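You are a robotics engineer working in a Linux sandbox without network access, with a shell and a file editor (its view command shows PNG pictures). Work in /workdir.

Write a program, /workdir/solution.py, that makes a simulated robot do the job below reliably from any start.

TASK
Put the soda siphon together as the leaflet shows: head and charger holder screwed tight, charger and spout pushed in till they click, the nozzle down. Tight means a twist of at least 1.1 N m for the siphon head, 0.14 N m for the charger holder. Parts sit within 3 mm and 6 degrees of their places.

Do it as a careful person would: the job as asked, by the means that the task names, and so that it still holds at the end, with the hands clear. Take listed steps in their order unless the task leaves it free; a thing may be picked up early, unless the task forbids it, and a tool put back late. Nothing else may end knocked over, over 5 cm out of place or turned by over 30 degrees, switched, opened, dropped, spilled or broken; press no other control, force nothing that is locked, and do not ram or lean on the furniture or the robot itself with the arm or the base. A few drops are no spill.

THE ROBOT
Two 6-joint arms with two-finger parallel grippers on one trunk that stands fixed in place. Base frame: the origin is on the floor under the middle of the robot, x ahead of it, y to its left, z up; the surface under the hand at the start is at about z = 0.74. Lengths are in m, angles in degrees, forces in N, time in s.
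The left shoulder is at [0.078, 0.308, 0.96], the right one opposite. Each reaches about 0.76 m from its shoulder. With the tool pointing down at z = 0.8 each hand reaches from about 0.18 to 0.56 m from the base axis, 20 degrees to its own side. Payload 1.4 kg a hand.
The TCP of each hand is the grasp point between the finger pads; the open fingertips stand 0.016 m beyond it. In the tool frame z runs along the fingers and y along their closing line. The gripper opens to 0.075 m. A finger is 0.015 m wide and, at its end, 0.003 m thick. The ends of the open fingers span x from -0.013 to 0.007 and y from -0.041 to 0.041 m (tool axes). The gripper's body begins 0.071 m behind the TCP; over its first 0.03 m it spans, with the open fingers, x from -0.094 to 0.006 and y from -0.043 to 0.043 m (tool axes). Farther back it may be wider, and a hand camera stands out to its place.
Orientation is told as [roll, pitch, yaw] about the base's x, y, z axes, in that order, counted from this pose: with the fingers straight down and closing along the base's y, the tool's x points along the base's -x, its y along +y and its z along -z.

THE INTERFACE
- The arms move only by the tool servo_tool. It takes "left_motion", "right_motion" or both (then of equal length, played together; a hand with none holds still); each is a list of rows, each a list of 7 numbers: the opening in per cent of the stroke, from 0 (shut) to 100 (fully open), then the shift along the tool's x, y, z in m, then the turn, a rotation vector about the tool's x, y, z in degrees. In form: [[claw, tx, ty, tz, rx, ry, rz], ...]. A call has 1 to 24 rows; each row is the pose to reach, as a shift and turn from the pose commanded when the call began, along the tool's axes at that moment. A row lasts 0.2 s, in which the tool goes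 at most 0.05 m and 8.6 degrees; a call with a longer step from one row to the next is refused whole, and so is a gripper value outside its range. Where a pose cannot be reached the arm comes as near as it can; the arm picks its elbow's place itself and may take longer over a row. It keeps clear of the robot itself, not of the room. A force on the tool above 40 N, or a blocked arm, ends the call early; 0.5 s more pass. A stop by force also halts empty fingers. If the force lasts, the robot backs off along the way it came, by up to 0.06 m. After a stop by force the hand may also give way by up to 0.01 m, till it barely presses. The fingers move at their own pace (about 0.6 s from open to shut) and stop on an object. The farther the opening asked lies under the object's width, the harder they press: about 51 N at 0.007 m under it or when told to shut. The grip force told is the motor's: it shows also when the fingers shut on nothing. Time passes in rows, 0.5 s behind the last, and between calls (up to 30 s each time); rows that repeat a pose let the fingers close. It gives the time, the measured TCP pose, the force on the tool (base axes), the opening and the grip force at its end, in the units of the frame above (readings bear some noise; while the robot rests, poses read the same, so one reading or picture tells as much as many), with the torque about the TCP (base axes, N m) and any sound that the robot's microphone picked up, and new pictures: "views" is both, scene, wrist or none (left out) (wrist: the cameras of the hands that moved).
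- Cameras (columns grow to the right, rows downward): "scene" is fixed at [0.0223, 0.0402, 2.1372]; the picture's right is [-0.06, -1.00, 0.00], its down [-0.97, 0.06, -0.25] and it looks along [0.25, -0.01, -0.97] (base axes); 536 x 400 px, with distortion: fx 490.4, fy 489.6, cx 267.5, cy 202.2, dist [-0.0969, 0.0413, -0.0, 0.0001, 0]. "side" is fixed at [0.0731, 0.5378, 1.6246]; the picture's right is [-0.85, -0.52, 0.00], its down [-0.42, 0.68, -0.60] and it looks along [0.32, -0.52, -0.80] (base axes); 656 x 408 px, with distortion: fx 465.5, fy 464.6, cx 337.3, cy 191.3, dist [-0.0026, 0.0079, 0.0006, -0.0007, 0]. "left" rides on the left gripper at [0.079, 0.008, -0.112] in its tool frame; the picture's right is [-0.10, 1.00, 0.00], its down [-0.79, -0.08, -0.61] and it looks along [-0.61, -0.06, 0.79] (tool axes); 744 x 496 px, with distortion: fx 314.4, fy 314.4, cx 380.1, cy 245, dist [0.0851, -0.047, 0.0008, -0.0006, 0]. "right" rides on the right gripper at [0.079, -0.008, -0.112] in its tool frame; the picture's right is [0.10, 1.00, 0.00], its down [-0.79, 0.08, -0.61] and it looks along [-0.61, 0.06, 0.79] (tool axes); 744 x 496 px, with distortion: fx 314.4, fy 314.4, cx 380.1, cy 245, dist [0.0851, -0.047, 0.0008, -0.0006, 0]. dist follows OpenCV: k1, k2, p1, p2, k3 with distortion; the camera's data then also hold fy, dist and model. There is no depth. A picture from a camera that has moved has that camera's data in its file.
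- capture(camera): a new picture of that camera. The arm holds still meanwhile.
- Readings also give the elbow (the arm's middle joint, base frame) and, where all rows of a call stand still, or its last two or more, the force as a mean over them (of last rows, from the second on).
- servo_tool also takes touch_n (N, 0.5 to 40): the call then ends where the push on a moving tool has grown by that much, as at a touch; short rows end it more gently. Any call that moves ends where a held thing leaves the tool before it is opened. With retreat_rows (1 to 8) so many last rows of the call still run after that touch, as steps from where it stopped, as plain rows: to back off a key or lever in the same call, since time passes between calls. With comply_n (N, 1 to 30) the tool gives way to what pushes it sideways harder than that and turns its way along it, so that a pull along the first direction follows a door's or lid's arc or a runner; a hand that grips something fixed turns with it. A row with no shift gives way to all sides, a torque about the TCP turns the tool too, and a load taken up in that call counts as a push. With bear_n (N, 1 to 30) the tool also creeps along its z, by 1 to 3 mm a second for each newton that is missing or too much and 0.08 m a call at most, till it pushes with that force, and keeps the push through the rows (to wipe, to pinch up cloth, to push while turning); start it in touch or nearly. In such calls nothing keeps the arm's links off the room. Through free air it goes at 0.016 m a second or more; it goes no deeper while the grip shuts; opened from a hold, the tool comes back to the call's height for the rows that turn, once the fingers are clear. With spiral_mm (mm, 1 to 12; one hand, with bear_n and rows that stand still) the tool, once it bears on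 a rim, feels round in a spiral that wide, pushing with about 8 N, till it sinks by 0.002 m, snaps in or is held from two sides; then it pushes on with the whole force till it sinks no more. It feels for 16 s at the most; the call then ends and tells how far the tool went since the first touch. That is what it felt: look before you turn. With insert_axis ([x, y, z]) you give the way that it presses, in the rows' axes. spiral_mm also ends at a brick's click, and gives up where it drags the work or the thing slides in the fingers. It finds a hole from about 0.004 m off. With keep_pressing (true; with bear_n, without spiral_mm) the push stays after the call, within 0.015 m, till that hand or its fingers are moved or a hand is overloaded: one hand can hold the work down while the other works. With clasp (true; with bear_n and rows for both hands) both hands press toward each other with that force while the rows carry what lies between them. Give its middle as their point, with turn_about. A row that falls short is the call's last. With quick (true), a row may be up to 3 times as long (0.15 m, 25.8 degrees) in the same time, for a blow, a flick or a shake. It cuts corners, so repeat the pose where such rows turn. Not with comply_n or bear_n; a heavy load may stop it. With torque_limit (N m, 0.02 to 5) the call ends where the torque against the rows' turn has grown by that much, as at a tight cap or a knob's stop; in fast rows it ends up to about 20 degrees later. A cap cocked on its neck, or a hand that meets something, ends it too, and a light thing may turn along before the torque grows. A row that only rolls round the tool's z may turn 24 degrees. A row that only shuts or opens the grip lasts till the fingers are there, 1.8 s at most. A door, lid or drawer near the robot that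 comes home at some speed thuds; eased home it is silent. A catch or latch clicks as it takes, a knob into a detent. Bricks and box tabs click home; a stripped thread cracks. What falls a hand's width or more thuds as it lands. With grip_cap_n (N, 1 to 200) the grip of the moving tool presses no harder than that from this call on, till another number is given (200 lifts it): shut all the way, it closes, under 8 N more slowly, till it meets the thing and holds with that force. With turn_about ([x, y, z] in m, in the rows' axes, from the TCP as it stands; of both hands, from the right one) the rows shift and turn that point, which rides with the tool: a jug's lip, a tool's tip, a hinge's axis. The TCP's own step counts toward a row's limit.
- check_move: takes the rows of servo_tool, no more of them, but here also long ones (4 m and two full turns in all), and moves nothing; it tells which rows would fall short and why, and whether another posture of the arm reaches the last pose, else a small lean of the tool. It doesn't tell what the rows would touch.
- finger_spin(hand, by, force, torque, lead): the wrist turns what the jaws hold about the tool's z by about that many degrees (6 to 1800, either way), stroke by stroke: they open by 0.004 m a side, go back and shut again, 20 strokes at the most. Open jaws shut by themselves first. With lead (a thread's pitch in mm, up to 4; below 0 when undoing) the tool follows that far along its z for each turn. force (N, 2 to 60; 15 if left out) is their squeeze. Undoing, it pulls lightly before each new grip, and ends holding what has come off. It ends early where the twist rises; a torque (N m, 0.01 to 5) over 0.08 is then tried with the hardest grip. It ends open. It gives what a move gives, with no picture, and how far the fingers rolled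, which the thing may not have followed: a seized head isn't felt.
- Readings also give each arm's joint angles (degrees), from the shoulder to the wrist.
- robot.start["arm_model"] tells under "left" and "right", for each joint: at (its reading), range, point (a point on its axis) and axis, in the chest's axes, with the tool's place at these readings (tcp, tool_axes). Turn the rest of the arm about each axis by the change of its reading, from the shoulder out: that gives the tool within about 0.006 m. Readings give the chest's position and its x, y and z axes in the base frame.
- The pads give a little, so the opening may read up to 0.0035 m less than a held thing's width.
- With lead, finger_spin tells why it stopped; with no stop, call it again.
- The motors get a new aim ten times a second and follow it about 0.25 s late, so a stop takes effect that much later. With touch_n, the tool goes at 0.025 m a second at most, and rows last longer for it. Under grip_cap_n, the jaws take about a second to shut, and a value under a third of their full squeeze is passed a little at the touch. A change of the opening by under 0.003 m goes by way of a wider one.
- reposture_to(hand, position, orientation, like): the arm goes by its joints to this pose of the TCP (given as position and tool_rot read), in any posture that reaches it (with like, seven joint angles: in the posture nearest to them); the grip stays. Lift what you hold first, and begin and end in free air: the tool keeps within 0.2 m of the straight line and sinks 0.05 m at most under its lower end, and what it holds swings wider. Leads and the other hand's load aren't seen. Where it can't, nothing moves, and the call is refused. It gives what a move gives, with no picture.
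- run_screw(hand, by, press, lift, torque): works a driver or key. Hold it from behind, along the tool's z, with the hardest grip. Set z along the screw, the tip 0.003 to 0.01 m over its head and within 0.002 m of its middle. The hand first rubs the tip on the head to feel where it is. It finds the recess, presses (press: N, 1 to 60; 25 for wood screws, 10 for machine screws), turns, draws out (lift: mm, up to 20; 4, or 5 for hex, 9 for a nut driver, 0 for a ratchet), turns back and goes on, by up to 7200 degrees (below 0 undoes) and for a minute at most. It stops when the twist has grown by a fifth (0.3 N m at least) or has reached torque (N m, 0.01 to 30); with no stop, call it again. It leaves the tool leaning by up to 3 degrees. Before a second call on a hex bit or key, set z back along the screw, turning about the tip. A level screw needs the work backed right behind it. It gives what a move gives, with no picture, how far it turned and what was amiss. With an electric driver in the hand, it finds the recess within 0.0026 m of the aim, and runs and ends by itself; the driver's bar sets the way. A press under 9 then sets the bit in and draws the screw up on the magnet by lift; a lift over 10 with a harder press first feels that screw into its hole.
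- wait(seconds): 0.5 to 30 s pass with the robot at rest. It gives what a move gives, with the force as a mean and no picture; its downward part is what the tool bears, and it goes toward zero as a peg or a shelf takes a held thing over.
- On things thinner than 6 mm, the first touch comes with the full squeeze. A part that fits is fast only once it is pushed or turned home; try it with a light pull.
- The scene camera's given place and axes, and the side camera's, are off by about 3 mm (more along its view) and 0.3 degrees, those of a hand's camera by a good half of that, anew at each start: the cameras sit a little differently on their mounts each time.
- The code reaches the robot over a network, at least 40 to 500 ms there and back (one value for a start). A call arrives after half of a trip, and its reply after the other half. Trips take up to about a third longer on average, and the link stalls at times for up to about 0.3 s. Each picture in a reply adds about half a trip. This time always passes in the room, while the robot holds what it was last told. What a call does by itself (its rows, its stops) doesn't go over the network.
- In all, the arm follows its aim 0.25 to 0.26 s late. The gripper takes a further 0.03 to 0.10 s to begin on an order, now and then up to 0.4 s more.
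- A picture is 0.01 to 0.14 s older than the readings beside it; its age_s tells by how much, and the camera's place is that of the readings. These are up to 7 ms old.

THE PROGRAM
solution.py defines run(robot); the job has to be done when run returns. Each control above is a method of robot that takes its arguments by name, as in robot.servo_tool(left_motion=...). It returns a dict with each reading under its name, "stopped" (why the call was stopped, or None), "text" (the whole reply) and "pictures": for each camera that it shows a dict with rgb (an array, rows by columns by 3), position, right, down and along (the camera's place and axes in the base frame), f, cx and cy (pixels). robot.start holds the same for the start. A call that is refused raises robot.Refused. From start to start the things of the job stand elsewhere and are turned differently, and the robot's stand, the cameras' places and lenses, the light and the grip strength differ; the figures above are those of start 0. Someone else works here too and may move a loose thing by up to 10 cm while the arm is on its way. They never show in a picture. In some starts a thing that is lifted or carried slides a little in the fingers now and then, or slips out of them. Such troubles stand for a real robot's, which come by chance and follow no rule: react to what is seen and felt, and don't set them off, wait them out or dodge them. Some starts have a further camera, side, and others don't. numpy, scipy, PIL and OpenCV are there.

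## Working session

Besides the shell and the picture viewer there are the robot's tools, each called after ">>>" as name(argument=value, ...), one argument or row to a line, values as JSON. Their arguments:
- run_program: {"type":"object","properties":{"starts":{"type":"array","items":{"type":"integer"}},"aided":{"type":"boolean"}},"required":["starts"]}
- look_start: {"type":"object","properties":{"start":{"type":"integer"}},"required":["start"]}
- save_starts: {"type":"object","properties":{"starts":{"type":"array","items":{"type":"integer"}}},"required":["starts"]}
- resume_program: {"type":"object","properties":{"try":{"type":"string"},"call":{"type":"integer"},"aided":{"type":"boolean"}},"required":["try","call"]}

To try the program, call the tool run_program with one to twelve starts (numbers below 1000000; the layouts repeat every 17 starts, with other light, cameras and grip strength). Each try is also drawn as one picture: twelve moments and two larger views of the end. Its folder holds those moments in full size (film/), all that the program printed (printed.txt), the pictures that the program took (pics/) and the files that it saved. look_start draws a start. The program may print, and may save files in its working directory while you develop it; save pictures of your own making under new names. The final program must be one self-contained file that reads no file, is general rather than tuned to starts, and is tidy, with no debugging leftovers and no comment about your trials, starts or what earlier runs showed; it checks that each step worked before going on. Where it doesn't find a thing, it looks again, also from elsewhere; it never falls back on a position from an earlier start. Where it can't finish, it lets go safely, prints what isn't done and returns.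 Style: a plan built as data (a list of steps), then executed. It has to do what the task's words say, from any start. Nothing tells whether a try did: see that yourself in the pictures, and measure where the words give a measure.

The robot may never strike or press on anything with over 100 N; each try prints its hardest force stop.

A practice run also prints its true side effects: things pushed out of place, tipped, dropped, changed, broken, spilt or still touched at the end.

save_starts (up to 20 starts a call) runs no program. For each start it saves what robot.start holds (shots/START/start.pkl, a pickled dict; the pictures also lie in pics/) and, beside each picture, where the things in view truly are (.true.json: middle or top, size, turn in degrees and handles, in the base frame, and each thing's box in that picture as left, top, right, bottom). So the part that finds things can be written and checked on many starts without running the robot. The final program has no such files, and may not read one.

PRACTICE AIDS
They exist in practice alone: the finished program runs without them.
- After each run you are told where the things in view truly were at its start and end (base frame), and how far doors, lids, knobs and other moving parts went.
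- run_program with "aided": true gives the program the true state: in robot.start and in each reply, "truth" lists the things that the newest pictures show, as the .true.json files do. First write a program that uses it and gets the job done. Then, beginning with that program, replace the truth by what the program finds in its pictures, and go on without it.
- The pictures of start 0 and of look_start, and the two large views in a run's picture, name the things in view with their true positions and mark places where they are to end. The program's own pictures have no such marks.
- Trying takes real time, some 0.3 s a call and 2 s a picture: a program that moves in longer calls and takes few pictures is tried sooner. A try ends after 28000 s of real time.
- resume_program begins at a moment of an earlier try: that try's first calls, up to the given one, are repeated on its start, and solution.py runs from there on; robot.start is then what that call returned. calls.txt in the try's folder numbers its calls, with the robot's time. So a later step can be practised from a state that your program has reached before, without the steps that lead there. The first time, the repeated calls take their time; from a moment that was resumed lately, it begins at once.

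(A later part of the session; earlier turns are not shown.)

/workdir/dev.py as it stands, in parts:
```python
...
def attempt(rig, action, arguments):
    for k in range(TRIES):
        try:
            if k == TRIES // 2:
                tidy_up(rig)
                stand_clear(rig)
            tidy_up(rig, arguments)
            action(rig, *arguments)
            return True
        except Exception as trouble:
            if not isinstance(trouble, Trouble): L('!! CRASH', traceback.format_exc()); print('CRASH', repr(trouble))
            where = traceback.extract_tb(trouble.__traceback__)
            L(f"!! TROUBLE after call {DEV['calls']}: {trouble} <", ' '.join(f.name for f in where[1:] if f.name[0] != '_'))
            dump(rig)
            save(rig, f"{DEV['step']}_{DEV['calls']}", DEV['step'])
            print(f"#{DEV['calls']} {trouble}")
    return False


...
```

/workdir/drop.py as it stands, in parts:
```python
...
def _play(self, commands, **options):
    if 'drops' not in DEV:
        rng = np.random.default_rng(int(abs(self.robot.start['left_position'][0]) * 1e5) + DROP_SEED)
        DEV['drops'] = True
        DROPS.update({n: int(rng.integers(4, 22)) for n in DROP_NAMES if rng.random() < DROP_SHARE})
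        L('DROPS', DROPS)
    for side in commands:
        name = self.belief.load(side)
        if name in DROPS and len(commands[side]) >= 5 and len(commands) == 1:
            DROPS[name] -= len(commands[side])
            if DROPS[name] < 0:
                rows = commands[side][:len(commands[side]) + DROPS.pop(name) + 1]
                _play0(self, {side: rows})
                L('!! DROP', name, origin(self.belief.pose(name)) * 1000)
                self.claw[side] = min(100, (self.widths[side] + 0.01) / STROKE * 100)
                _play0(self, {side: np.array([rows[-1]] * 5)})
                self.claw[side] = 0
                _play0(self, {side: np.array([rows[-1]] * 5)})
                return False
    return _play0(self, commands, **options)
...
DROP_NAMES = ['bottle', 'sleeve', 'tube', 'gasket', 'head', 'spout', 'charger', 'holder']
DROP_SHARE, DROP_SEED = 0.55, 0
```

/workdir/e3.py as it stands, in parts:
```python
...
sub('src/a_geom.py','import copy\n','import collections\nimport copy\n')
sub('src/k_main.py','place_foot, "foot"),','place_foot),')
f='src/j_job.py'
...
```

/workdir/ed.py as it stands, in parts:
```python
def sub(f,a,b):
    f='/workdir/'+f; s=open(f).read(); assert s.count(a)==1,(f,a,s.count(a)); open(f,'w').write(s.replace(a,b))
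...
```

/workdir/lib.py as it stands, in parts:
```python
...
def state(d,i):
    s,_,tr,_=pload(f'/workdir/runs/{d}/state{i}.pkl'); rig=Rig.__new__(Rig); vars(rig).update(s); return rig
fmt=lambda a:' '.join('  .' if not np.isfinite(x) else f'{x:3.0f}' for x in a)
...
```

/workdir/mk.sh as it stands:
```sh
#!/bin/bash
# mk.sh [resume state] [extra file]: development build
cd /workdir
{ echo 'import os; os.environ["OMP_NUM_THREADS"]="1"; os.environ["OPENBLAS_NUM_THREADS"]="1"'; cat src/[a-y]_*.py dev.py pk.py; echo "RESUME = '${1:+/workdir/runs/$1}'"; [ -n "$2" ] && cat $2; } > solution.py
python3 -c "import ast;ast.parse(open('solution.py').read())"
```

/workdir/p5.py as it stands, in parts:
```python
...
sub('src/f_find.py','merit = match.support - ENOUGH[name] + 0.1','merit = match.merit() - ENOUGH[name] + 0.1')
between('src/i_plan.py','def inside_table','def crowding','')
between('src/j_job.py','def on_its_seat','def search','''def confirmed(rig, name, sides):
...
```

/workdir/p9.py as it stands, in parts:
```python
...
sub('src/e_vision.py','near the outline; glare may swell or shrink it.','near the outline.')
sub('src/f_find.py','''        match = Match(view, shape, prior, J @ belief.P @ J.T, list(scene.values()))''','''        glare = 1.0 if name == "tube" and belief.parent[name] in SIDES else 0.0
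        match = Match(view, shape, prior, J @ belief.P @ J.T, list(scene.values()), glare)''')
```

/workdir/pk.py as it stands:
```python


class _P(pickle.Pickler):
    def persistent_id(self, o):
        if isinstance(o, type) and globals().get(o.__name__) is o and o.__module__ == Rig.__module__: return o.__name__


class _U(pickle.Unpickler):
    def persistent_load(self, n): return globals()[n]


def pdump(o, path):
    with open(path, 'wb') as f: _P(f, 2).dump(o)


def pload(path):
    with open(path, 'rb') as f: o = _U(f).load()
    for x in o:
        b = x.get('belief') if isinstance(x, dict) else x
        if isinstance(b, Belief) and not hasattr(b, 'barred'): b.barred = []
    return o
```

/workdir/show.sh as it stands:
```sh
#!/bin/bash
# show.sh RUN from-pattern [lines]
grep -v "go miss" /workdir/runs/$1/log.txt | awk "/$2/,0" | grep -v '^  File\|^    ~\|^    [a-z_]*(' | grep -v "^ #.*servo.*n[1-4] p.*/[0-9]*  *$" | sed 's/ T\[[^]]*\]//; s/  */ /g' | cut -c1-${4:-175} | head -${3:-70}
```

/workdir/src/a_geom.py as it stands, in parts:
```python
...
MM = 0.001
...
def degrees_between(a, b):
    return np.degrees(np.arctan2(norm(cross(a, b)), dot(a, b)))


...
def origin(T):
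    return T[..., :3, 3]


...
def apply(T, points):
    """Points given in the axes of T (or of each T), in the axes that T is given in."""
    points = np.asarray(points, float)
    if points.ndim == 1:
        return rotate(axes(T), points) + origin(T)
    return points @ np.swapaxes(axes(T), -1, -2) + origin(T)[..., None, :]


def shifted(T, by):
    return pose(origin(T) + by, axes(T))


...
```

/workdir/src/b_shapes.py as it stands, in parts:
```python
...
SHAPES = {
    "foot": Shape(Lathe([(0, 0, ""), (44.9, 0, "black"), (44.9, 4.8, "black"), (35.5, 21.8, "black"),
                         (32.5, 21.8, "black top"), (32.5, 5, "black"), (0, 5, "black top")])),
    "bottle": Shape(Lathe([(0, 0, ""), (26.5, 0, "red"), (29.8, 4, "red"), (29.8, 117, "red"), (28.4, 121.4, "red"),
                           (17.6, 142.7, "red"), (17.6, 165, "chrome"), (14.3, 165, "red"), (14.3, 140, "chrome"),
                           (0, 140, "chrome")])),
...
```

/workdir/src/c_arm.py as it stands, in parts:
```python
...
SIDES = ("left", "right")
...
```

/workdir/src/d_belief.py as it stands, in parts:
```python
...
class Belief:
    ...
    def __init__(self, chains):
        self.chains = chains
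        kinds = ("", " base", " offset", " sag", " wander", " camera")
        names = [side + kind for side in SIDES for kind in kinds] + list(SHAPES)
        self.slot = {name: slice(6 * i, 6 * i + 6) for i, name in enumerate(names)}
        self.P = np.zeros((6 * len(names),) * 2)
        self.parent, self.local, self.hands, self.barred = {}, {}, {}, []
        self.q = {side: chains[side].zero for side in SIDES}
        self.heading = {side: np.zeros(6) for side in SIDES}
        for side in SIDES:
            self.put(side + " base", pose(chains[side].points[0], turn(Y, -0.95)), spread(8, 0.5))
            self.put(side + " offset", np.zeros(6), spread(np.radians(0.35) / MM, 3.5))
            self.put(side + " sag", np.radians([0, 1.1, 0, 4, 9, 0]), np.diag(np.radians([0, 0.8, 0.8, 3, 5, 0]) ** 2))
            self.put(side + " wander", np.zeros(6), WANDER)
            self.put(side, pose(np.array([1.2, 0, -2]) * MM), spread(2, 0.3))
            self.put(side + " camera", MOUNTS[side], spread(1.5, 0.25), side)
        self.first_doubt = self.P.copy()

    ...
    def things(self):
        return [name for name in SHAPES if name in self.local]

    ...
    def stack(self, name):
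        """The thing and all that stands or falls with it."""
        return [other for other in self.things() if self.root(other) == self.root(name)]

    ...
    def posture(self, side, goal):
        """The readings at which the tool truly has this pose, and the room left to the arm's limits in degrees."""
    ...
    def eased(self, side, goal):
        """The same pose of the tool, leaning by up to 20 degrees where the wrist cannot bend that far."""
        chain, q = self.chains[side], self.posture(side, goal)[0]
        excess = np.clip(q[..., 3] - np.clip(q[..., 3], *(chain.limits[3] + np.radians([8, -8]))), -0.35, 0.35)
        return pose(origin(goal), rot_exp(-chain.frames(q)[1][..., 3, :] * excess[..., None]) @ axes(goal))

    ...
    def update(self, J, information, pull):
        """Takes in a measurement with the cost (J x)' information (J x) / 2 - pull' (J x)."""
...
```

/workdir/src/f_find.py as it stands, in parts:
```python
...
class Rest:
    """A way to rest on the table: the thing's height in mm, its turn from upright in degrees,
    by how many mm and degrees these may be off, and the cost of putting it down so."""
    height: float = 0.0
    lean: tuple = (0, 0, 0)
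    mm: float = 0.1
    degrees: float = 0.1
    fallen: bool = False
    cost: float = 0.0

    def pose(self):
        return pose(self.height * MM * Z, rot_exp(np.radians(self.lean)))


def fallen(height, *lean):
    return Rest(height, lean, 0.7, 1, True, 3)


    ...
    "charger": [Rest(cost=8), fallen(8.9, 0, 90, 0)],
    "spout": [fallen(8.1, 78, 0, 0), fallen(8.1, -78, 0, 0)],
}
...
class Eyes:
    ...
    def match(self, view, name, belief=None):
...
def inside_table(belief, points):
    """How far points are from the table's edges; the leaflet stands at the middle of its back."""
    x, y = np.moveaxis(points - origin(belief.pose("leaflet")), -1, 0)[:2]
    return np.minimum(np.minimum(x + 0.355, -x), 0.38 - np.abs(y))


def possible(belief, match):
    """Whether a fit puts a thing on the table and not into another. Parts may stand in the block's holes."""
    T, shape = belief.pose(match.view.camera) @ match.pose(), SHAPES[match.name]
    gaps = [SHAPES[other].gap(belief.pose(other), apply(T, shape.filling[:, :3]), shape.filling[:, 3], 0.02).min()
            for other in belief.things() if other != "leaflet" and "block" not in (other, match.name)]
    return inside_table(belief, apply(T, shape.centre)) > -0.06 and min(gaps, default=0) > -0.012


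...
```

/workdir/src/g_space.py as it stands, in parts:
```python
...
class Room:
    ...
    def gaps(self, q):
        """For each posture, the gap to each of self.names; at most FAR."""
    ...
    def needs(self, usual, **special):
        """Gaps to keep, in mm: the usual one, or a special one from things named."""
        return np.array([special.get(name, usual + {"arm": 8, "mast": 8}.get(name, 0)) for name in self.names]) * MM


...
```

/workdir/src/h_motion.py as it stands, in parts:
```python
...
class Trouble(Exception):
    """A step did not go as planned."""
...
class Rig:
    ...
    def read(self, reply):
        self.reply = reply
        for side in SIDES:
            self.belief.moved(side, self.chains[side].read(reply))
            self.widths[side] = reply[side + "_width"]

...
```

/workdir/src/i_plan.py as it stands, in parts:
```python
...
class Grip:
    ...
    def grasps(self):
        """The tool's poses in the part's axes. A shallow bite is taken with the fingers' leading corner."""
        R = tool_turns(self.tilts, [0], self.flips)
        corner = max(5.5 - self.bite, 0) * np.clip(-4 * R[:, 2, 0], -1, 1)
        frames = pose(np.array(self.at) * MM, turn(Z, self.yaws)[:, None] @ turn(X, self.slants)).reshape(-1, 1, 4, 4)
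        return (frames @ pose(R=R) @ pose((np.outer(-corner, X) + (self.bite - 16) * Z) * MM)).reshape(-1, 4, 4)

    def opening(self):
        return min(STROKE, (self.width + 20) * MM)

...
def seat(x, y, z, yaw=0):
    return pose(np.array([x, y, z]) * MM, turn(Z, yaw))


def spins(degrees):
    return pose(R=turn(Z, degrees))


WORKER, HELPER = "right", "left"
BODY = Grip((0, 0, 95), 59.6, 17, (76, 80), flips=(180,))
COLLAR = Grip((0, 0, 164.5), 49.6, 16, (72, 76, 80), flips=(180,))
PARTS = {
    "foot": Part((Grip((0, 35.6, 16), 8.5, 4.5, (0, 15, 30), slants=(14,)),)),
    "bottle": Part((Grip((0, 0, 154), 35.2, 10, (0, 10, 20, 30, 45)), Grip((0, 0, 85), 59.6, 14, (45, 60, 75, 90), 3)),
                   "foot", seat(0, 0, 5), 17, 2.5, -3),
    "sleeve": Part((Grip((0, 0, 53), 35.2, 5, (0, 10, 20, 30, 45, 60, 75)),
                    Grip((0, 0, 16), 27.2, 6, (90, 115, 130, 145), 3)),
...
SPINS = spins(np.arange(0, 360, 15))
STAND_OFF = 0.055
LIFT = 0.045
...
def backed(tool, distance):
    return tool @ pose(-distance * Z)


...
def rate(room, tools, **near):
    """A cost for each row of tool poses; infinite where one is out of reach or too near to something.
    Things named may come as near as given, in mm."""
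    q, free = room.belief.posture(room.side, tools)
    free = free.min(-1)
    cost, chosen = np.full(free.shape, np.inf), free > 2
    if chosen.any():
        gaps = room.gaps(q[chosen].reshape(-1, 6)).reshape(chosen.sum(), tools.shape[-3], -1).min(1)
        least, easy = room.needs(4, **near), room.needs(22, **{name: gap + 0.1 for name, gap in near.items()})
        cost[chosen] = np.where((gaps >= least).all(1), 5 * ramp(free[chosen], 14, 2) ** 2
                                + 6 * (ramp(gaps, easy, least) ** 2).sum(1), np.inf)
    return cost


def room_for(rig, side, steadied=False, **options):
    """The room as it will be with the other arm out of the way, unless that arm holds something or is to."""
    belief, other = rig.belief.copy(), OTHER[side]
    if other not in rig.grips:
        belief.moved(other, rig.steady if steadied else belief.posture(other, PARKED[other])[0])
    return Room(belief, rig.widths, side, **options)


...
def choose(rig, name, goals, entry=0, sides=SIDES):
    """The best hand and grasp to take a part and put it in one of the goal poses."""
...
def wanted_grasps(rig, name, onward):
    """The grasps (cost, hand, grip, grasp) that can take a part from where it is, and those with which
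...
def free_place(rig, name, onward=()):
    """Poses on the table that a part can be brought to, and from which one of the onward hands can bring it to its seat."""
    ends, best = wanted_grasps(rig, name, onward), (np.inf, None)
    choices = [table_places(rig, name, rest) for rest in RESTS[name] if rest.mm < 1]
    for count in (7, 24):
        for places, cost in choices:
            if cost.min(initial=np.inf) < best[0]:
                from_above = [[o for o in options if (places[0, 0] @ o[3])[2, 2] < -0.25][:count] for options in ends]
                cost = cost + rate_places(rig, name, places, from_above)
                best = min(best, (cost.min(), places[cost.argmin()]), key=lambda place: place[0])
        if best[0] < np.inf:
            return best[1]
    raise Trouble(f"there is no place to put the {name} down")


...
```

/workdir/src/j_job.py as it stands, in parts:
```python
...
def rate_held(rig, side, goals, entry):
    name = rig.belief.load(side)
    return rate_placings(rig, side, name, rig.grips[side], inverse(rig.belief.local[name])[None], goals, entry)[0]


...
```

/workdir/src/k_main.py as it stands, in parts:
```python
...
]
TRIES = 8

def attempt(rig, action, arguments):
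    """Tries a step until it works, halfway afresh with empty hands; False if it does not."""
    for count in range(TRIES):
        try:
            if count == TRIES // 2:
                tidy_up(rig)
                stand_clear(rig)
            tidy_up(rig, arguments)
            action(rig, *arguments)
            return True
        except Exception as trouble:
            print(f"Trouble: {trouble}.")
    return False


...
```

```bash
cd /workdir && ./show.sh 032_start52 "DROP spout" 75 165 | grep -v "^ [a-z]* on " ; grep "spout on\|tube on None\|head on None" runs/032_start{52,57,61}/log.txt | sort | uniq | cut -c1-170
```

```text
!! DROP spout [ 368.7 -225.4 841.9]
 #485 984s servo r n5 p[ 349.3 -226.4 856. ] F[-1.3 -0.7 -2.7] w25.7/0 
 #486 986s servo r n5 p[ 349.5 -226.4 856.2] F[ 0.7 -0.3 -2.2] w0.0/38 
!! TROUBLE after call 486: the spout has slipped out of the fingers < fit insert hover travel follow play feel_grips
 #488 991s servo l n12 p[299.1 -32.4 923.1] F[-6.7 -0.3 1.9] w69.8/0 
 #489 LOOK l left+0.47/1 bott+0.65/1 foot+0.82/1 bloc+0.75/1 hold+0.77/1 head+0.47/1
 #491 995s servo r n8 p[ 351. -225.8 945.7] F[ 0.1 0.1 -3.1] w0.0/38 
 #492 1001s servo l n24 p[ 243.7 341.1 1008.3] F[ 3.1 -0.2 2.5] w74.7/0 
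 #493 1003s servo r n7 p[ 268.3 -228.5 940.6] F[ 3.7 -0.5 1.7] w75.1/0 
 #495 1007s servo r n14 p[ 241.7 -209.5 939.6] F[ 2.9 -0.7 0.3] w75.1/0 
 #497 1012s servo r n10 p[ 358.2 -211.6 919. ] F[-5.2 -0.7 -1.4] w75.1/0 
 #498 LOOK r spout=True righ+0.60/1 bloc+0.79/1 hold+0.84/1 char+0.53/0 spou+0.68/1
 #499 1015s servo r n9 p[ 250.7 -349.9 999.5] F[3.2 0.4 2.2] w75.1/0 
 #500 1020s servo l n23 p[312.4 -12.4 920.7] F[-3.8 1.2 2. ] w69.8/0 
 #501 LOOK l bottle=True left+0.50/1 bott+0.69/1 foot+0.76/0 bloc+0.79/1 hold+0.85/0 head+0.47/1 spou+0.68/0
 #502 1024s servo l n10 p[280.5 -47.8 906.9] F[ 6.2 -0.4 -2.9] w69.8/0 
 #503 LOOK l bottle=True left+0.48/0 bott+0.61/1 foot+0.78/1 bloc+0.77/0 hold+0.86/1 head+0.46/1 spou+0.69/1
 #504 1026s servo l n6 p[277.2 -62.6 910.4] F[ 5.1 0.2 -2.8] w69.8/0 
 trim True in 0 miss [-0.5 0.7 0.5] 0.9deg
 #506 LOOK l left+0.43/1 bloc+0.72/1 hold+0.86/1 head+0.48/1 spou+0.71/0
 #508 1032s servo l n12 p[297.9 -31.6 921.9] F[-6.8 -0.2 1.7] w69.8/0 
 #509 LOOK l left+0.51/1 bott+0.63/0 foot+0.78/1 bloc+0.78/1 hold+0.86/1 head+0.50/1 spou+0.68/0
 TAKE spout right cost 5.0 grip (-19, 0, 0) tilt 79 up -0.1
 #510 1040s servo l n24 p[ 243.4 339.5 1008.9] F[ 3.4 -0.8 1.6] w69.8/0 
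 #511 1043s servo r n12 p[ 411.9 -239.9 810.3] F[ 0. -0.7 2.1] w35.8/0 
 #512 LOOK r spout=True righ+0.56/1 bloc+0.73/1 hold+0.74/1 char+0.66/1 spou+0.57/1
 #513 1046s servo r n6 p[ 430.9 -235.4 772.3] F[-4.6 -1.6 1.7] w35.8/0 
 #514 LOOK r spout=True righ+0.47/1 bloc+0.74/1 hold+0.67/1 spou+0.42/0
 trim True in 0 miss [0.8 0.7 1.8] 0.4deg
 #517 1052s servo r n6 p[ 430.5 -236. 802.4] F[-0.1 -0.3 -3.3] w14.9/50 
 #518 LOOK r spout=True righ+0.51/1 bloc+0.79/1 hold+0.78/1 spou+0.39/1
 spout in hand [20.2 -0.2 4.9] ax [ -4.6 55.9 -11.6] to seat [ -51.9 -203.6 -155.6] 77.8deg sd [1.1 1.7 1.2] ERR [-1.9 -1.5 -5.6] tilt 78/91
 #519 1056s servo r n16 p[ 478.6 -174.4 804. ] F[-7.2 -3.7 0.8] w14.9/50 
 #520 LOOK r spout=True righ+0.51/1 bloc+0.46/0 hold+0.67/1 spou+0.41/0
 spout in hand [20.1 -0.1 5.1] ax [ -4.4 56. -11.3] to seat [ 45.1 -213.3 -153.6] 77.8deg sd [1.1 1.8 1.2] ERR [-0.4 -1.9 -5.8] tilt 78/90
 #521 1059s servo r n6 p[ 480. -174.2 765.2] F[ 0.3 -0.1 2.2] w14.8/50 
 #524 1064s servo r n6 p[ 470.2 -163.8 791.3] F[ 1.3 -0.5 -2.7] w28.0/0 
 #525 LOOK r spout=True righ+0.59/1 bloc?0.67/6 spou+0.56/3
 TAKE spout right cost 12.3 grip (-19, 0, 0) tilt 78 up -0.1
 #526 1067s servo r n5 p[ 564.2 -127.6 881.5] F[-0.9 -0.6 -1.8] w36.2/0 
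 #527 1072s servo r n24 p[ 483.6 -194.6 836.7] F[-1.2 0.9 1.7] w36.2/0 
 #528 1076s servo r n15 p[ 483. -190.9 811.6] F[-0.1 1.1 2.1] w36.2/0 
 #529 LOOK r spout=True righ+0.62/1 bloc+0.83/2 char+0.81/0 spou+0.61/1
 #530 1079s servo r n6 p[ 479.7 -185. 771.2] F[ 0.9 -0.7 2.4] w36.2/0 
 #531 LOOK r spout=True righ+0.64/1 bloc+0.83/1 char+0.75/0 spou+0.45/1
 trim True in 0 miss [1. 0.5 0.8] 0.2deg
 #534 1085s servo r n6 p[ 478.2 -180.4 800.4] F[-0.5 0.6 -2.8] w14.0/50 
 #535 LOOK r spout=True righ+0.49/1 bloc+0.84/2 char+0.78/0 spou+0.53/3
 spout in hand [-15.6 -0.1 13.2] ax [ -0.3 -57.3 -1. ] to seat [ 40.9 -214.4 -154.1] 91.2deg sd [1.5 2.1 1.3] ERR [ 1.4 -4.2 1.3] tilt 91/91
 #536 1092s servo r n24 p[ 249.6 -350. 997.1] F[3.5 0.2 1.9] w14.0/50 
 #537 1097s servo l n23 p[311.8 -14.4 922. ] F[-2.7 0.9 1.9] w69.8/0 
 #538 LOOK l bottle=True left+0.48/0 bott+0.65/0 foot+0.76/0 bloc+0.79/0 hold+0.86/0 head+0.50/1
 spout in hand [-15.6 -0.1 13.2] ax [ -0.3 -57.3 -1. ] to seat [-222.7 -133.8 38.9] 89.6deg sd [2.1 1.5 1.8] ERR [-5.3 0. 3.2] tilt 89/85
 #539 1100s servo l n10 p[280.1 -49.5 904. ] F[ 5.6 -0.1 -3.1] w69.8/0 
 #540 LOOK l bottle=True left+0.50/0 bott+0.62/1 foot+0.75/1 bloc+0.79/0 hold+0.85/0 head+0.45/1
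 spout in hand [-15.6 -0.1 13.2] ax [ -0.3 -57.3 -1. ] to seat [-222.5 -133.3 38.8] 89.6deg sd [1.8 1.3 1.7] ERR [-4.3 0.3 3. ] tilt 89/85
 #541 1103s servo l n6 p[277.2 -63.4 909.6] F[ 6.3 -0.4 -3. ] w69.8/0 
 trim True in 0 miss [ 0.1 0.1 -0.3] 0.6deg
 #543 LOOK l left+0.42/0 bloc+0.77/1 hold+0.85/1 head+0.48/1
 spout in hand [-15.6 -0.1 13.2] ax [ -0.3 -57.3 -1. ] to seat [-221.6 -134.8 38.4] 89.6deg sd [2.1 1.4 2.3] ERR [-5.7 0.6 2.8] tilt 89/85
!! TROUBLE after call 543: the spout cannot be put down as it is held < fit insert hover
!! TROUBLE after call 543: there is no place to put the spout down < fit free_place
runs/032_start52/log.txt:    spout on right [-15.6  -0.1  13.2] tilt 91.0 yaw -0 true [0.249, -0.334, 0.984] z[0.972, 0.996] tilt 85 yaw 154.0
```

```bash
cd /workdir && cat > t51.py <<'EOF'
# why can a part not be taken: t51.py RUN STATE name
from lib import *
import sys
d,tag,name=sys.argv[1:4]
rig=state(d,tag); b=rig.belief; tr=pload(f'runs/{d}/state{tag}.pkl')[2]
T=b.pose(name); print('believed',origin(T)*1000,'z axis',T[:3,2],'x axis',T[:3,0],'centre',apply(T,SHAPES[name].centre),'true',tr[name]['centre'],tr[name]['tilt'],tr[name]['foot_top_z'], 'leaflet',origin(b.pose('leaflet')))
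part=PARTS[name]
for side in SIDES:
  for grip in part.grips:
    turns = spins(np.degrees(np.arctan2(T[2, 1], T[2, 0]))) @ SPINS if part.round else SPINS[:1]
    tools = (T @ turns @ grip.grasps()[:, None]).reshape(-1,4,4)
    room=room_for(rig,side,width=grip.opening())
    st=np.stack([tools,b.eased(side,backed(tools,STAND_OFF)),shifted(tools,LIFT*Z)],1)
    q,free=b.posture(side,st); ok=free.min(1)>2
    near = {other: -2.5 for other in b.stack(name)} | {"table": 0.3, name: 0.5} | part.near
    print(side,grip.at,'reachable',ok.sum(),'of',len(ok),'best free',free.min(1).max().round(1))
    if ok.any():
        g=room.gaps(q[ok].reshape(-1,6)).reshape(ok.sum(),3,-1).min(1)-room.needs(4,**near)
        for i in np.argsort(-g.min(1))[:3]: print('     ',{n:round(x*1000,1) for n,x in zip(room.names,g[i]) if x<0.002},'tilt',degrees_between(tools[ok][i][:3,2],-Z).round(), 'side',tools[ok][i][2,1].round(2))
EOF
python3 t51.py 032_start57 4_163 tube; python3 t51.py 032_start61 6_258 head; python3 t51.py 032_start58 6_270 head; ls runs/032_start34/state9*
```

```text
believed [247.66  22.15 743.95] z axis [ 0.65 -0.76  0.07] x axis [ 0.05 -0.05 -1.  ] centre [ 0.3  -0.04  0.75] true [0.3, -0.042, 0.75] 86 [0.723, 0.777] leaflet [0.56 0.   0.74]
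left (0, 0, 152.5) reachable 6 of 336 best free 32.8
      {'block': np.float64(-1.9)} tilt 17.0 side 0.26
      {'table': np.float64(-3.9)} tilt 31.0 side 0.5
      {'bottle': np.float64(1.8), 'block': np.float64(-7.8)} tilt 9.0 side -0.0
left (0, 0, 112) reachable 28 of 192 best free 67.9
      {'foot': np.float64(-7.4), 'table': np.float64(-1.7)} tilt 30.0 side 0.5
      {'foot': np.float64(-9.7), 'bottle': np.float64(1.0), 'table': np.float64(1.5)} tilt 15.0 side 0.26
      {'foot': np.float64(-9.5), 'bottle': np.float64(-9.9), 'table': np.float64(0.3)} tilt 28.0 side 0.26
right (0, 0, 152.5) reachable 69 of 336 best free 50.8
      {'block': np.float64(-1.9)} tilt 17.0 side 0.26
      {'bottle': np.float64(-2.9), 'block': np.float64(-2.5), 'table': np.float64(1.0)} tilt 30.0 side -0.26
      {'table': np.float64(-3.8)} tilt 30.0 side -0.5
right (0, 0, 112) reachable 40 of 192 best free 53.2
      {'foot': np.float64(-3.2), 'table': np.float64(-5.0)} tilt 50.0 side -0.71
      {'foot': np.float64(-3.2), 'block': np.float64(-3.4), 'table': np.float64(-5.0)} tilt 50.0 side 0.71
      {'foot': np.float64(-4.5), 'plate': np.float64(-6.1), 'table': np.float64(-4.2)} tilt 45.0 side 0.71
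believed [ 511.94 -282.01  801.72] z axis [ 0.17  0.15 -0.97] x axis [-0.94  0.32 -0.12] centre [ 0.5  -0.26  0.77] true [0.505, -0.261, 0.768] 166 [0.722, 0.814] leaflet [0.55 0.04 0.74]
left (0, 0, 46.5) reachable 0 of 14 best free -230.2
left (0, 0, 12) reachable 8 of 288 best free 27.0
      {'bottle': np.float64(0.9), 'sleeve': np.float64(-3.5), 'tube': np.float64(-15.4), 'gasket': np.float64(-14.3), 'charger': np.float64(-1.0), 'table': np.float64(1.4)} tilt 67.0 side 0.22
      {'tube': np.float64(1.5), 'gasket': np.float64(-3.1), 'charger': np.float64(-15.5), 'block': np.float64(-7.0), 'table': np.float64(-7.6)} tilt 71.0 side 0.23
      {'bottle': np.float64(-39.5), 'sleeve': np.float64(-45.6), 'tube': np.float64(-46.6), 'gasket': np.float64(-45.0), 'holder': np.float64(-16.1), 'leaflet': np.float64(-8.9), 'table': np.float64(-41.4)} tilt 83.0 side 0.2
right (0, 0, 46.5) reachable 0 of 14 best free -103.0
right (0, 0, 12) reachable 27 of 288 best free 52.0
      {} tilt 57.0 side 0.11
      {} tilt 58.0 side 0.06
      {} tilt 40.0 side 0.2
believed [ 565.91 -143.82  803.74] z axis [ 0.62  0.28 -0.73] x axis [ 0.01 -0.94 -0.35] centre [ 0.58 -0.15  0.77] true [0.682, 0.332, 0.777] 79 [0.72, 0.835] leaflet [ 0.55 -0.02  0.74]
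left (0, 0, 46.5) reachable 0 of 14 best free -230.2
left (0, 0, 12) reachable 22 of 288 best free 54.2
      {'leaflet': np.float64(-4.7)} tilt 67.0 side 0.66
      {'leaflet': np.float64(-8.0)} tilt 75.0 side 0.68
      {'leaflet': np.float64(-8.1)} tilt 58.0 side 0.68
right (0, 0, 46.5) reachable 0 of 14 best free -202.3
right (0, 0, 12) reachable 18 of 288 best free 39.9
      {'leaflet': np.float64(-1.2), 'table': np.float64(-1.6)} tilt 74.0 side 0.6
      {'leaflet': np.float64(-4.7)} tilt 67.0 side 0.66
      {'leaflet': np.float64(-8.1)} tilt 58.0 side 0.68
runs/032_start34/state9.pkl
runs/032_start34/state9_438.pkl
runs/032_start34/state9_481.pkl
runs/032_start34/state9_491.pkl
runs/032_start34/state9_502.pkl
runs/032_start34/state9_516.pkl
runs/032_start34/state9_526.pkl
runs/032_start34/state9_537.pkl
runs/032_start34/state9_547.pkl
```

```bash
cd /workdir && grep -B9 "TROUBLE after call 397" runs/032_start34/log.txt | sed 's/  */ /g' | cut -c1-190; python3 t51.py 032_start34 9_481 spout | head -1;  grep -n "LOOK.*spout=True" runs/032_start34/log.txt | tail -8 | cut -c1-120; grep -n "LOOK.*gasket=" runs/032_start55/log.txt | tail -9 | cut -c1-140; grep -B3 "after call 104\|after call 116" runs/032_start55/log.txt | sed 's/  */ /g' | cut -c1-170;  grep -B4 "after call 30:" runs/032_start57/log.txt | sed 's/  */ /g' | cut -c1-170
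```

```text
 #390 812s servo l n11 p[346.3 -93.6 847.5] F[-8.1 1.1 3.2] T[0.04, -0.02, 0.02] w75.1/0 
 go miss [ 0.5 1.9 -2.2] 1.0deg
 #391 LOOK l left+0.54/1 bott+0.46/1 foot+0.77/1 bloc+0.79/3 hold+0.89/3 char+0.78/1 head+0.42/1 spou+0.38/0
 #392 818s servo l n24 p[ 242.8 347. 1007.6] F[ 3.1 -0.6 2.8] T[-0.02, -0.06, 0.02] w75.1/0 
 #393 819s servo l n1 p[ 243. 347.4 1007.5] F[ 3.4 -0.4 2.5] T[-0.03, -0.06, 0.04] w75.1/0 
 #394 820s servo r n3 p[ 312.9 -131.7 1062. ] F[0.9 1.5 0.8] T[0.11, -0.01, -0.05] w55.5/0 
 #395 826s servo r n24 p[ 321.7 -120.6 1012.6] F[3.5 3.1 2.9] T[0.0, 0.07, 0.05] w55.5/0 
 #396 826s servo r n1 p[ 321.9 -120.6 1012.6] F[4.1 2.9 3. ] T[0.02, 0.11, 0.06] w55.5/0 
 #397 LOOK r head=True righ+0.54/1 bott+0.53/1 foot+0.86/1 bloc+0.76/1 hold+0.87/1 char+0.69/0 head+0.43/3 spou+0.43/0
!! TROUBLE after call 397: the right hand cannot reach its goal < swivel stroke grasp go line
believed [250.48 -31.27 747.88] z axis [0.98 0.   0.21] x axis [-0. -1.  0.] centre [ 0.24 -0.02  0.75] true [-0.265, 0.1, 0.006] 90 [-0.005, 0.018] leaflet [ 0.61 -0.02  0.74]
663: #426 LOOK r spout=True righ+0.61/1 foot+0.66/1 bloc+0.82/2 hold+0.83/1 char+0.79/1 spou+0.49/0
666: #428 LOOK r spout=True righ+0.49/1 foot+0.66/1 bloc+0.84/1 hold+0.65/0 char+0.79/1 spou+0.38/1
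676: #435 LOOK r spout=True righ+0.49/1 foot+0.62/1 bloc+0.82/3 hold+0.78/1 char+0.78/0 spou+0.48/0
714: #466 LOOK r spout=True righ+0.62/1 bott+0.39/1 head+0.33/2 spou+0.27/1
440: #327 LOOK l gasket=None left+0.45/0 bott+0.58/1 gask?0.16/1 foot+0.67/0 bloc+0.83/1 slee+0.31/0 hold+0.85/0 char+0.60/1 head+0.46/1 spo
469: #364 LOOK r gasket=None righ+0.50/1 bott+0.52/1 gask?0.18/1 slee+0.73/0
471: #366 LOOK l gasket=None left+0.47/0 bott+0.58/0 gask?0.15/1 foot+0.68/0 bloc+0.83/0 slee+0.37/0 hold+0.85/0 char+0.62/1 head+0.47/1 spo
500: #403 LOOK r gasket=None righ+0.50/1 bott+0.55/1 gask?0.17/1 slee+0.70/0
502: #405 LOOK l gasket=None left+0.44/0 bott+0.56/1 gask?0.13/1 foot+0.66/1 bloc+0.80/0 slee+0.28/0 hold+0.83/0 char+0.57/0 head+0.47/1 spo
531: #442 LOOK r gasket=None righ+0.51/1 bott+0.53/1 gask?0.18/1 foot+0.72/0 slee+0.74/0
533: #444 LOOK l gasket=None left+0.46/1 bott+0.57/0 gask?0.14/1 foot+0.69/1 bloc+0.83/1 slee+0.25/0 hold+0.86/0 char+0.61/0 head+0.50/1 spo
562: #481 LOOK r gasket=None righ+0.49/1 bott+0.52/1 gask?0.17/1 slee+0.71/0
564: #483 LOOK l gasket=None left+0.42/0 bott+0.59/0 gask?0.15/1 foot+0.64/1 bloc+0.81/0 slee+0.26/0 hold+0.82/0 char+0.59/0 head+0.48/1 spo
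 trim True in 1 miss [-0.2 -0.6 1.3] 0.3deg
 #103 193s servo r n2 p[493.3 41.3 775.6] F[-6.3 -3.5 1.4] T[0.08, -0.04, 0.02] w34.8/53 
 #104 195s servo r n6 p[492.2 40.2 812.8] F[ 0.6 0.2 -3.1] T[0.0, 0.01, -0.01] w0.1/41 stopped in row 6 (right hand): the held thing left the tool; the commanded pose is 
!! TROUBLE after call 104: the bottle has slipped out of the fingers < fit take go follow play feel_grips
--
 #115 LOOK r bottle=False righ+0.45/1 bott!0.04/1 gask+0.64/1 slee+0.76/1
 #116 225s servo r n6 p[479.1 -22.5 852.6] F[ 7.9 3.5 -1. ] T[-0.08, -0.06, -0.07] w55.6/0 
 go miss [-2.3 2.6 -3.2] 0.7deg
!! TROUBLE after call 116: the bottle is not where it was < fit take grasp
 #28 56s servo l n3 p[492.1 36.3 767.1] F[-6. 4.1 1.9] T[-0.12, 0.0, 0.05] w28.9/0 
 trim True in 2 miss [ 1. -0.5 0.1] 0.6deg
 #29 57s servo l n2 p[491.4 36.9 767.2] F[-7.1 4.6 2. ] T[-0.11, -0.05, 0.0] w10.7/57 
 #30 59s servo l n6 p[491.4 38.1 798.7] F[ 0.1 -0.4 -3.3] T[-0.07, 0.0, -0.01] w0.1/44 stopped in row 6 (left hand): the held thing left the tool; the commanded pose is n
!! TROUBLE after call 30: the foot has slipped out of the fingers < place_foot move take go follow play feel_grips
```

```bash
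cd /workdir && python3 - <<'EOF'
import cv2, numpy as np
a=[cv2.imread(f'/workdir/runs/032_start55/v{n}.jpg') for n in (364,366)]+[cv2.imread('/workdir/runs/032_start34/v466.jpg')]
a=[x[100:700,450:1050] for x in a]
cv2.imwrite('/tmp/o.jpg',cv2.resize(np.hstack(a),None,fx=.8,fy=.8))
EOF
grep "gasket" runs/032_start55/log.txt | grep true | tail -1
```

```text
(no output)
```

View /tmp/o.jpg

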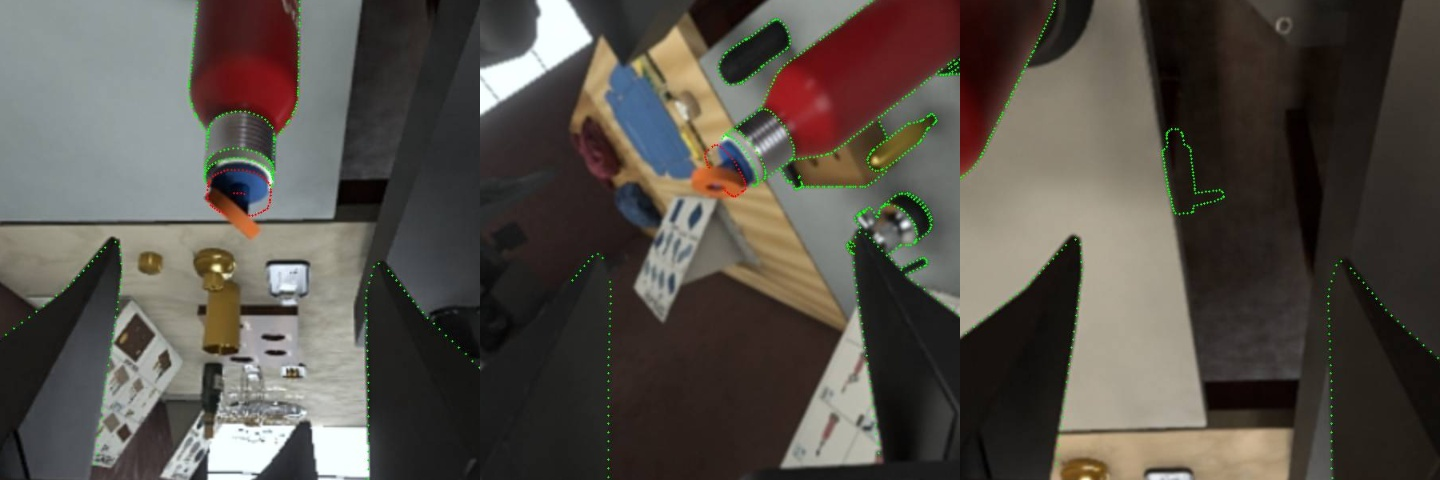

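```bash
cd /workdir && cat > /tmp/e6.py <<'EOF'
from ed import *
sub('src/f_find.py', '''            for other in belief.things() if other != "leaflet" and "block" not in (other, match.name)]
    return inside_table(belief, apply(T, shape.centre)) > -0.06 and''', '''            for other in belief.things() if "block" not in (other, match.name)]
    return inside_table(belief, apply(T, shape.centre) - 0.05 * X) > -0.06 and''')
sub('src/f_find.py', '''    "spout": [fallen(8.1, 78, 0, 0), fallen(8.1, -78, 0, 0)],''', '''    "spout": [fallen(8.1, 78, 0, 0), fallen(8.1, -78, 0, 0)] + [Rest(48.1, (roll, 0, 0), 1, 4, True) for roll in (78, -78)],''')
sub('src/f_find.py', '"""A way to rest on the table: the', '"""A way to rest on the table or the block: the')
sub('src/d_belief.py', '''        self.parent, self.local, self.hands, self.barred = {}, {}, {}, []
''', '''        self.parent, self.local, self.hands, self.barred, self.leeway = {}, {}, {}, [], 0.0
''')
sub('src/i_plan.py', '''    Things named may come as near as given, in mm."""
    q, free''', '''    Things named may come as near as given, in mm, and after failures nearer by the leeway."""
    q, free''')
sub('src/i_plan.py', '''        cost[chosen] = np.where((gaps >= least).all(1), 5''', '''        leeway = room.belief.leeway * np.isin(room.names, [*SHAPES, "table"])
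        cost[chosen] = np.where((gaps >= least - leeway).all(1), 5''')
sub('src/i_plan.py', '''    raise Trouble(f"there is no place to put the {name} down")''', '''    if onward and belief.leeway > MM:
        return free_place(rig, name)
    raise Trouble(f"no hand can put the {name} in another place")''')
sub('src/i_plan.py', '''    ends, best = wanted_grasps(rig, name, onward), (np.inf, None)''', '''    belief, ends, best = rig.belief, wanted_grasps(rig, name, onward), (np.inf, None)''')
sub('src/i_plan.py', '''    """Poses on the table that a part can be brought to, and from which one of the onward hands can bring it to its seat."""''',
'''    """Poses on the table that a part can be brought to, and from which, if there are such, one of the onward hands
    can bring it to its seat."""''')
sub('src/k_main.py', '''    for count in range(TRIES):
        try:
''', '''    for count in range(TRIES):
        rig.belief.leeway = min(count, 5) * MM
        try:
''')
sub('dev.py', '''    for k in range(TRIES):
''', '''    for k in range(TRIES):
        rig.belief.leeway = min(k, 5) * MM
''')
sub('lib.py', "vars(rig).update(s); return rig", "vars(rig).update(s); rig.belief.leeway=getattr(rig.belief,'leeway',0); return rig")
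EOF
PYTHONPATH=. python3 /tmp/e6.py; cat > t52.py <<'EOF'
# what the planner would do from a saved state: t52.py RUN STATE name
from lib import *
import sys
d,tag,name=sys.argv[1:4]
rig=state(d,tag); b=rig.belief; part=PARTS[name]; sides=(WORKER,) if part.hold else SIDES
known = [BODY, COLLAR] + [g for p in PARTS.values() for g in p.grips]
for lee in range(6):
    b.leeway=lee*MM; t=time.time()
    seats=b.pose(part.base)@part.seats()
    if b.parent[name] in SIDES: c=rate_held(rig,b.parent[name],seats,part.entry).min()
    else: c=choose(rig,name,seats,part.entry,sides).cost
    try: p=free_place(rig,name,sides); r=f'place {origin(p[0])*1000} z {p[0][:3,2]}'+(f' cost {choose(rig,name,p).cost:.1f}' if b.parent[name] not in SIDES else '')
    except Trouble as e: r=str(e)
    print(lee,f'direct {c:.1f}',r,f'{time.time()-t:.0f}s')
EOF
python3 t52.py 032_start57 4_163 tube; python3 t52.py 032_start61 6_258 head; python3 t52.py 032_start52 9_543 spout
```

```text
0 direct inf no hand can put the tube in another place 6s
1 direct inf no hand can put the tube in another place 7s
2 direct inf place [277.35 106.14 744.  ] z [0.5  0.86 0.07] cost 17.2 3s
3 direct 27.5 place [277.35 106.14 744.  ] z [0.5  0.86 0.07] cost 17.2 3s
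4 direct 27.5 place [277.35 106.14 744.  ] z [0.5  0.86 0.07] cost 17.2 3s
5 direct 27.5 place [277.35 106.14 744.  ] z [0.5  0.86 0.07] cost 17.2 3s
0 direct inf no hand can put the head in another place 25s
1 direct inf place [440.5  110.81 768.  ] z [-0.25  0.94 -0.22] cost 12.2 24s
2 direct inf place [440.5  110.81 768.  ] z [-0.25  0.94 -0.22] cost 12.2 24s
3 direct inf place [440.5  110.81 768.  ] z [-0.25  0.94 -0.22] cost 12.2 28s
4 direct inf place [440.5  110.81 768.  ] z [-0.25  0.94 -0.22] cost 12.2 34s
5 direct inf place [440.5  110.81 768.  ] z [-0.25  0.94 -0.22] cost 12.2 24s
0 direct inf no hand can put the spout in another place 3s
1 direct inf no hand can put the spout in another place 3s
2 direct inf no hand can put the spout in another place 4s
3 direct inf no hand can put the spout in another place 4s
4 direct inf place [ 470.04 -162.08  748.1 ] z [0.85 0.49 0.21] 2s
5 direct inf place [ 470.04 -162.08  748.1 ] z [0.85 0.49 0.21] 2s
```

```bash
cd /workdir && sed -i 's/^TRIES = 8/TRIES = 10/' src/k_main.py && python3 - <<'EOF'
s=open('/workdir/drop.py').read()
s=s.replace("int(rng.integers(4, 22)) for n in DROP_NAMES if rng.random() < DROP_SHARE","int(rng.integers(3, 11)) for n in DROP_NAMES if rng.random() < DROP_SHARE.get(n, 0.3)")
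s=s.replace("DROP_SHARE, DROP_SEED = 0.55, 0","DROP_SHARE, DROP_SEED = dict(spout=0.7, charger=0.8, holder=0.8, head=0.45, gasket=0.1), 1")
s=s.replace("int(abs(self.robot.start['left_position'][0]) * 1e5)","int(abs(self.robot.start['left_position'][0] + self.robot.start['right_position'][1]) * 1e5) + int(self.robot.start['pictures']['left']['rgb'].sum() % 1000)")
open('/workdir/drop.py','w').write(s)
EOF
./mk.sh "" drop.py
```

```text
(no output)
```

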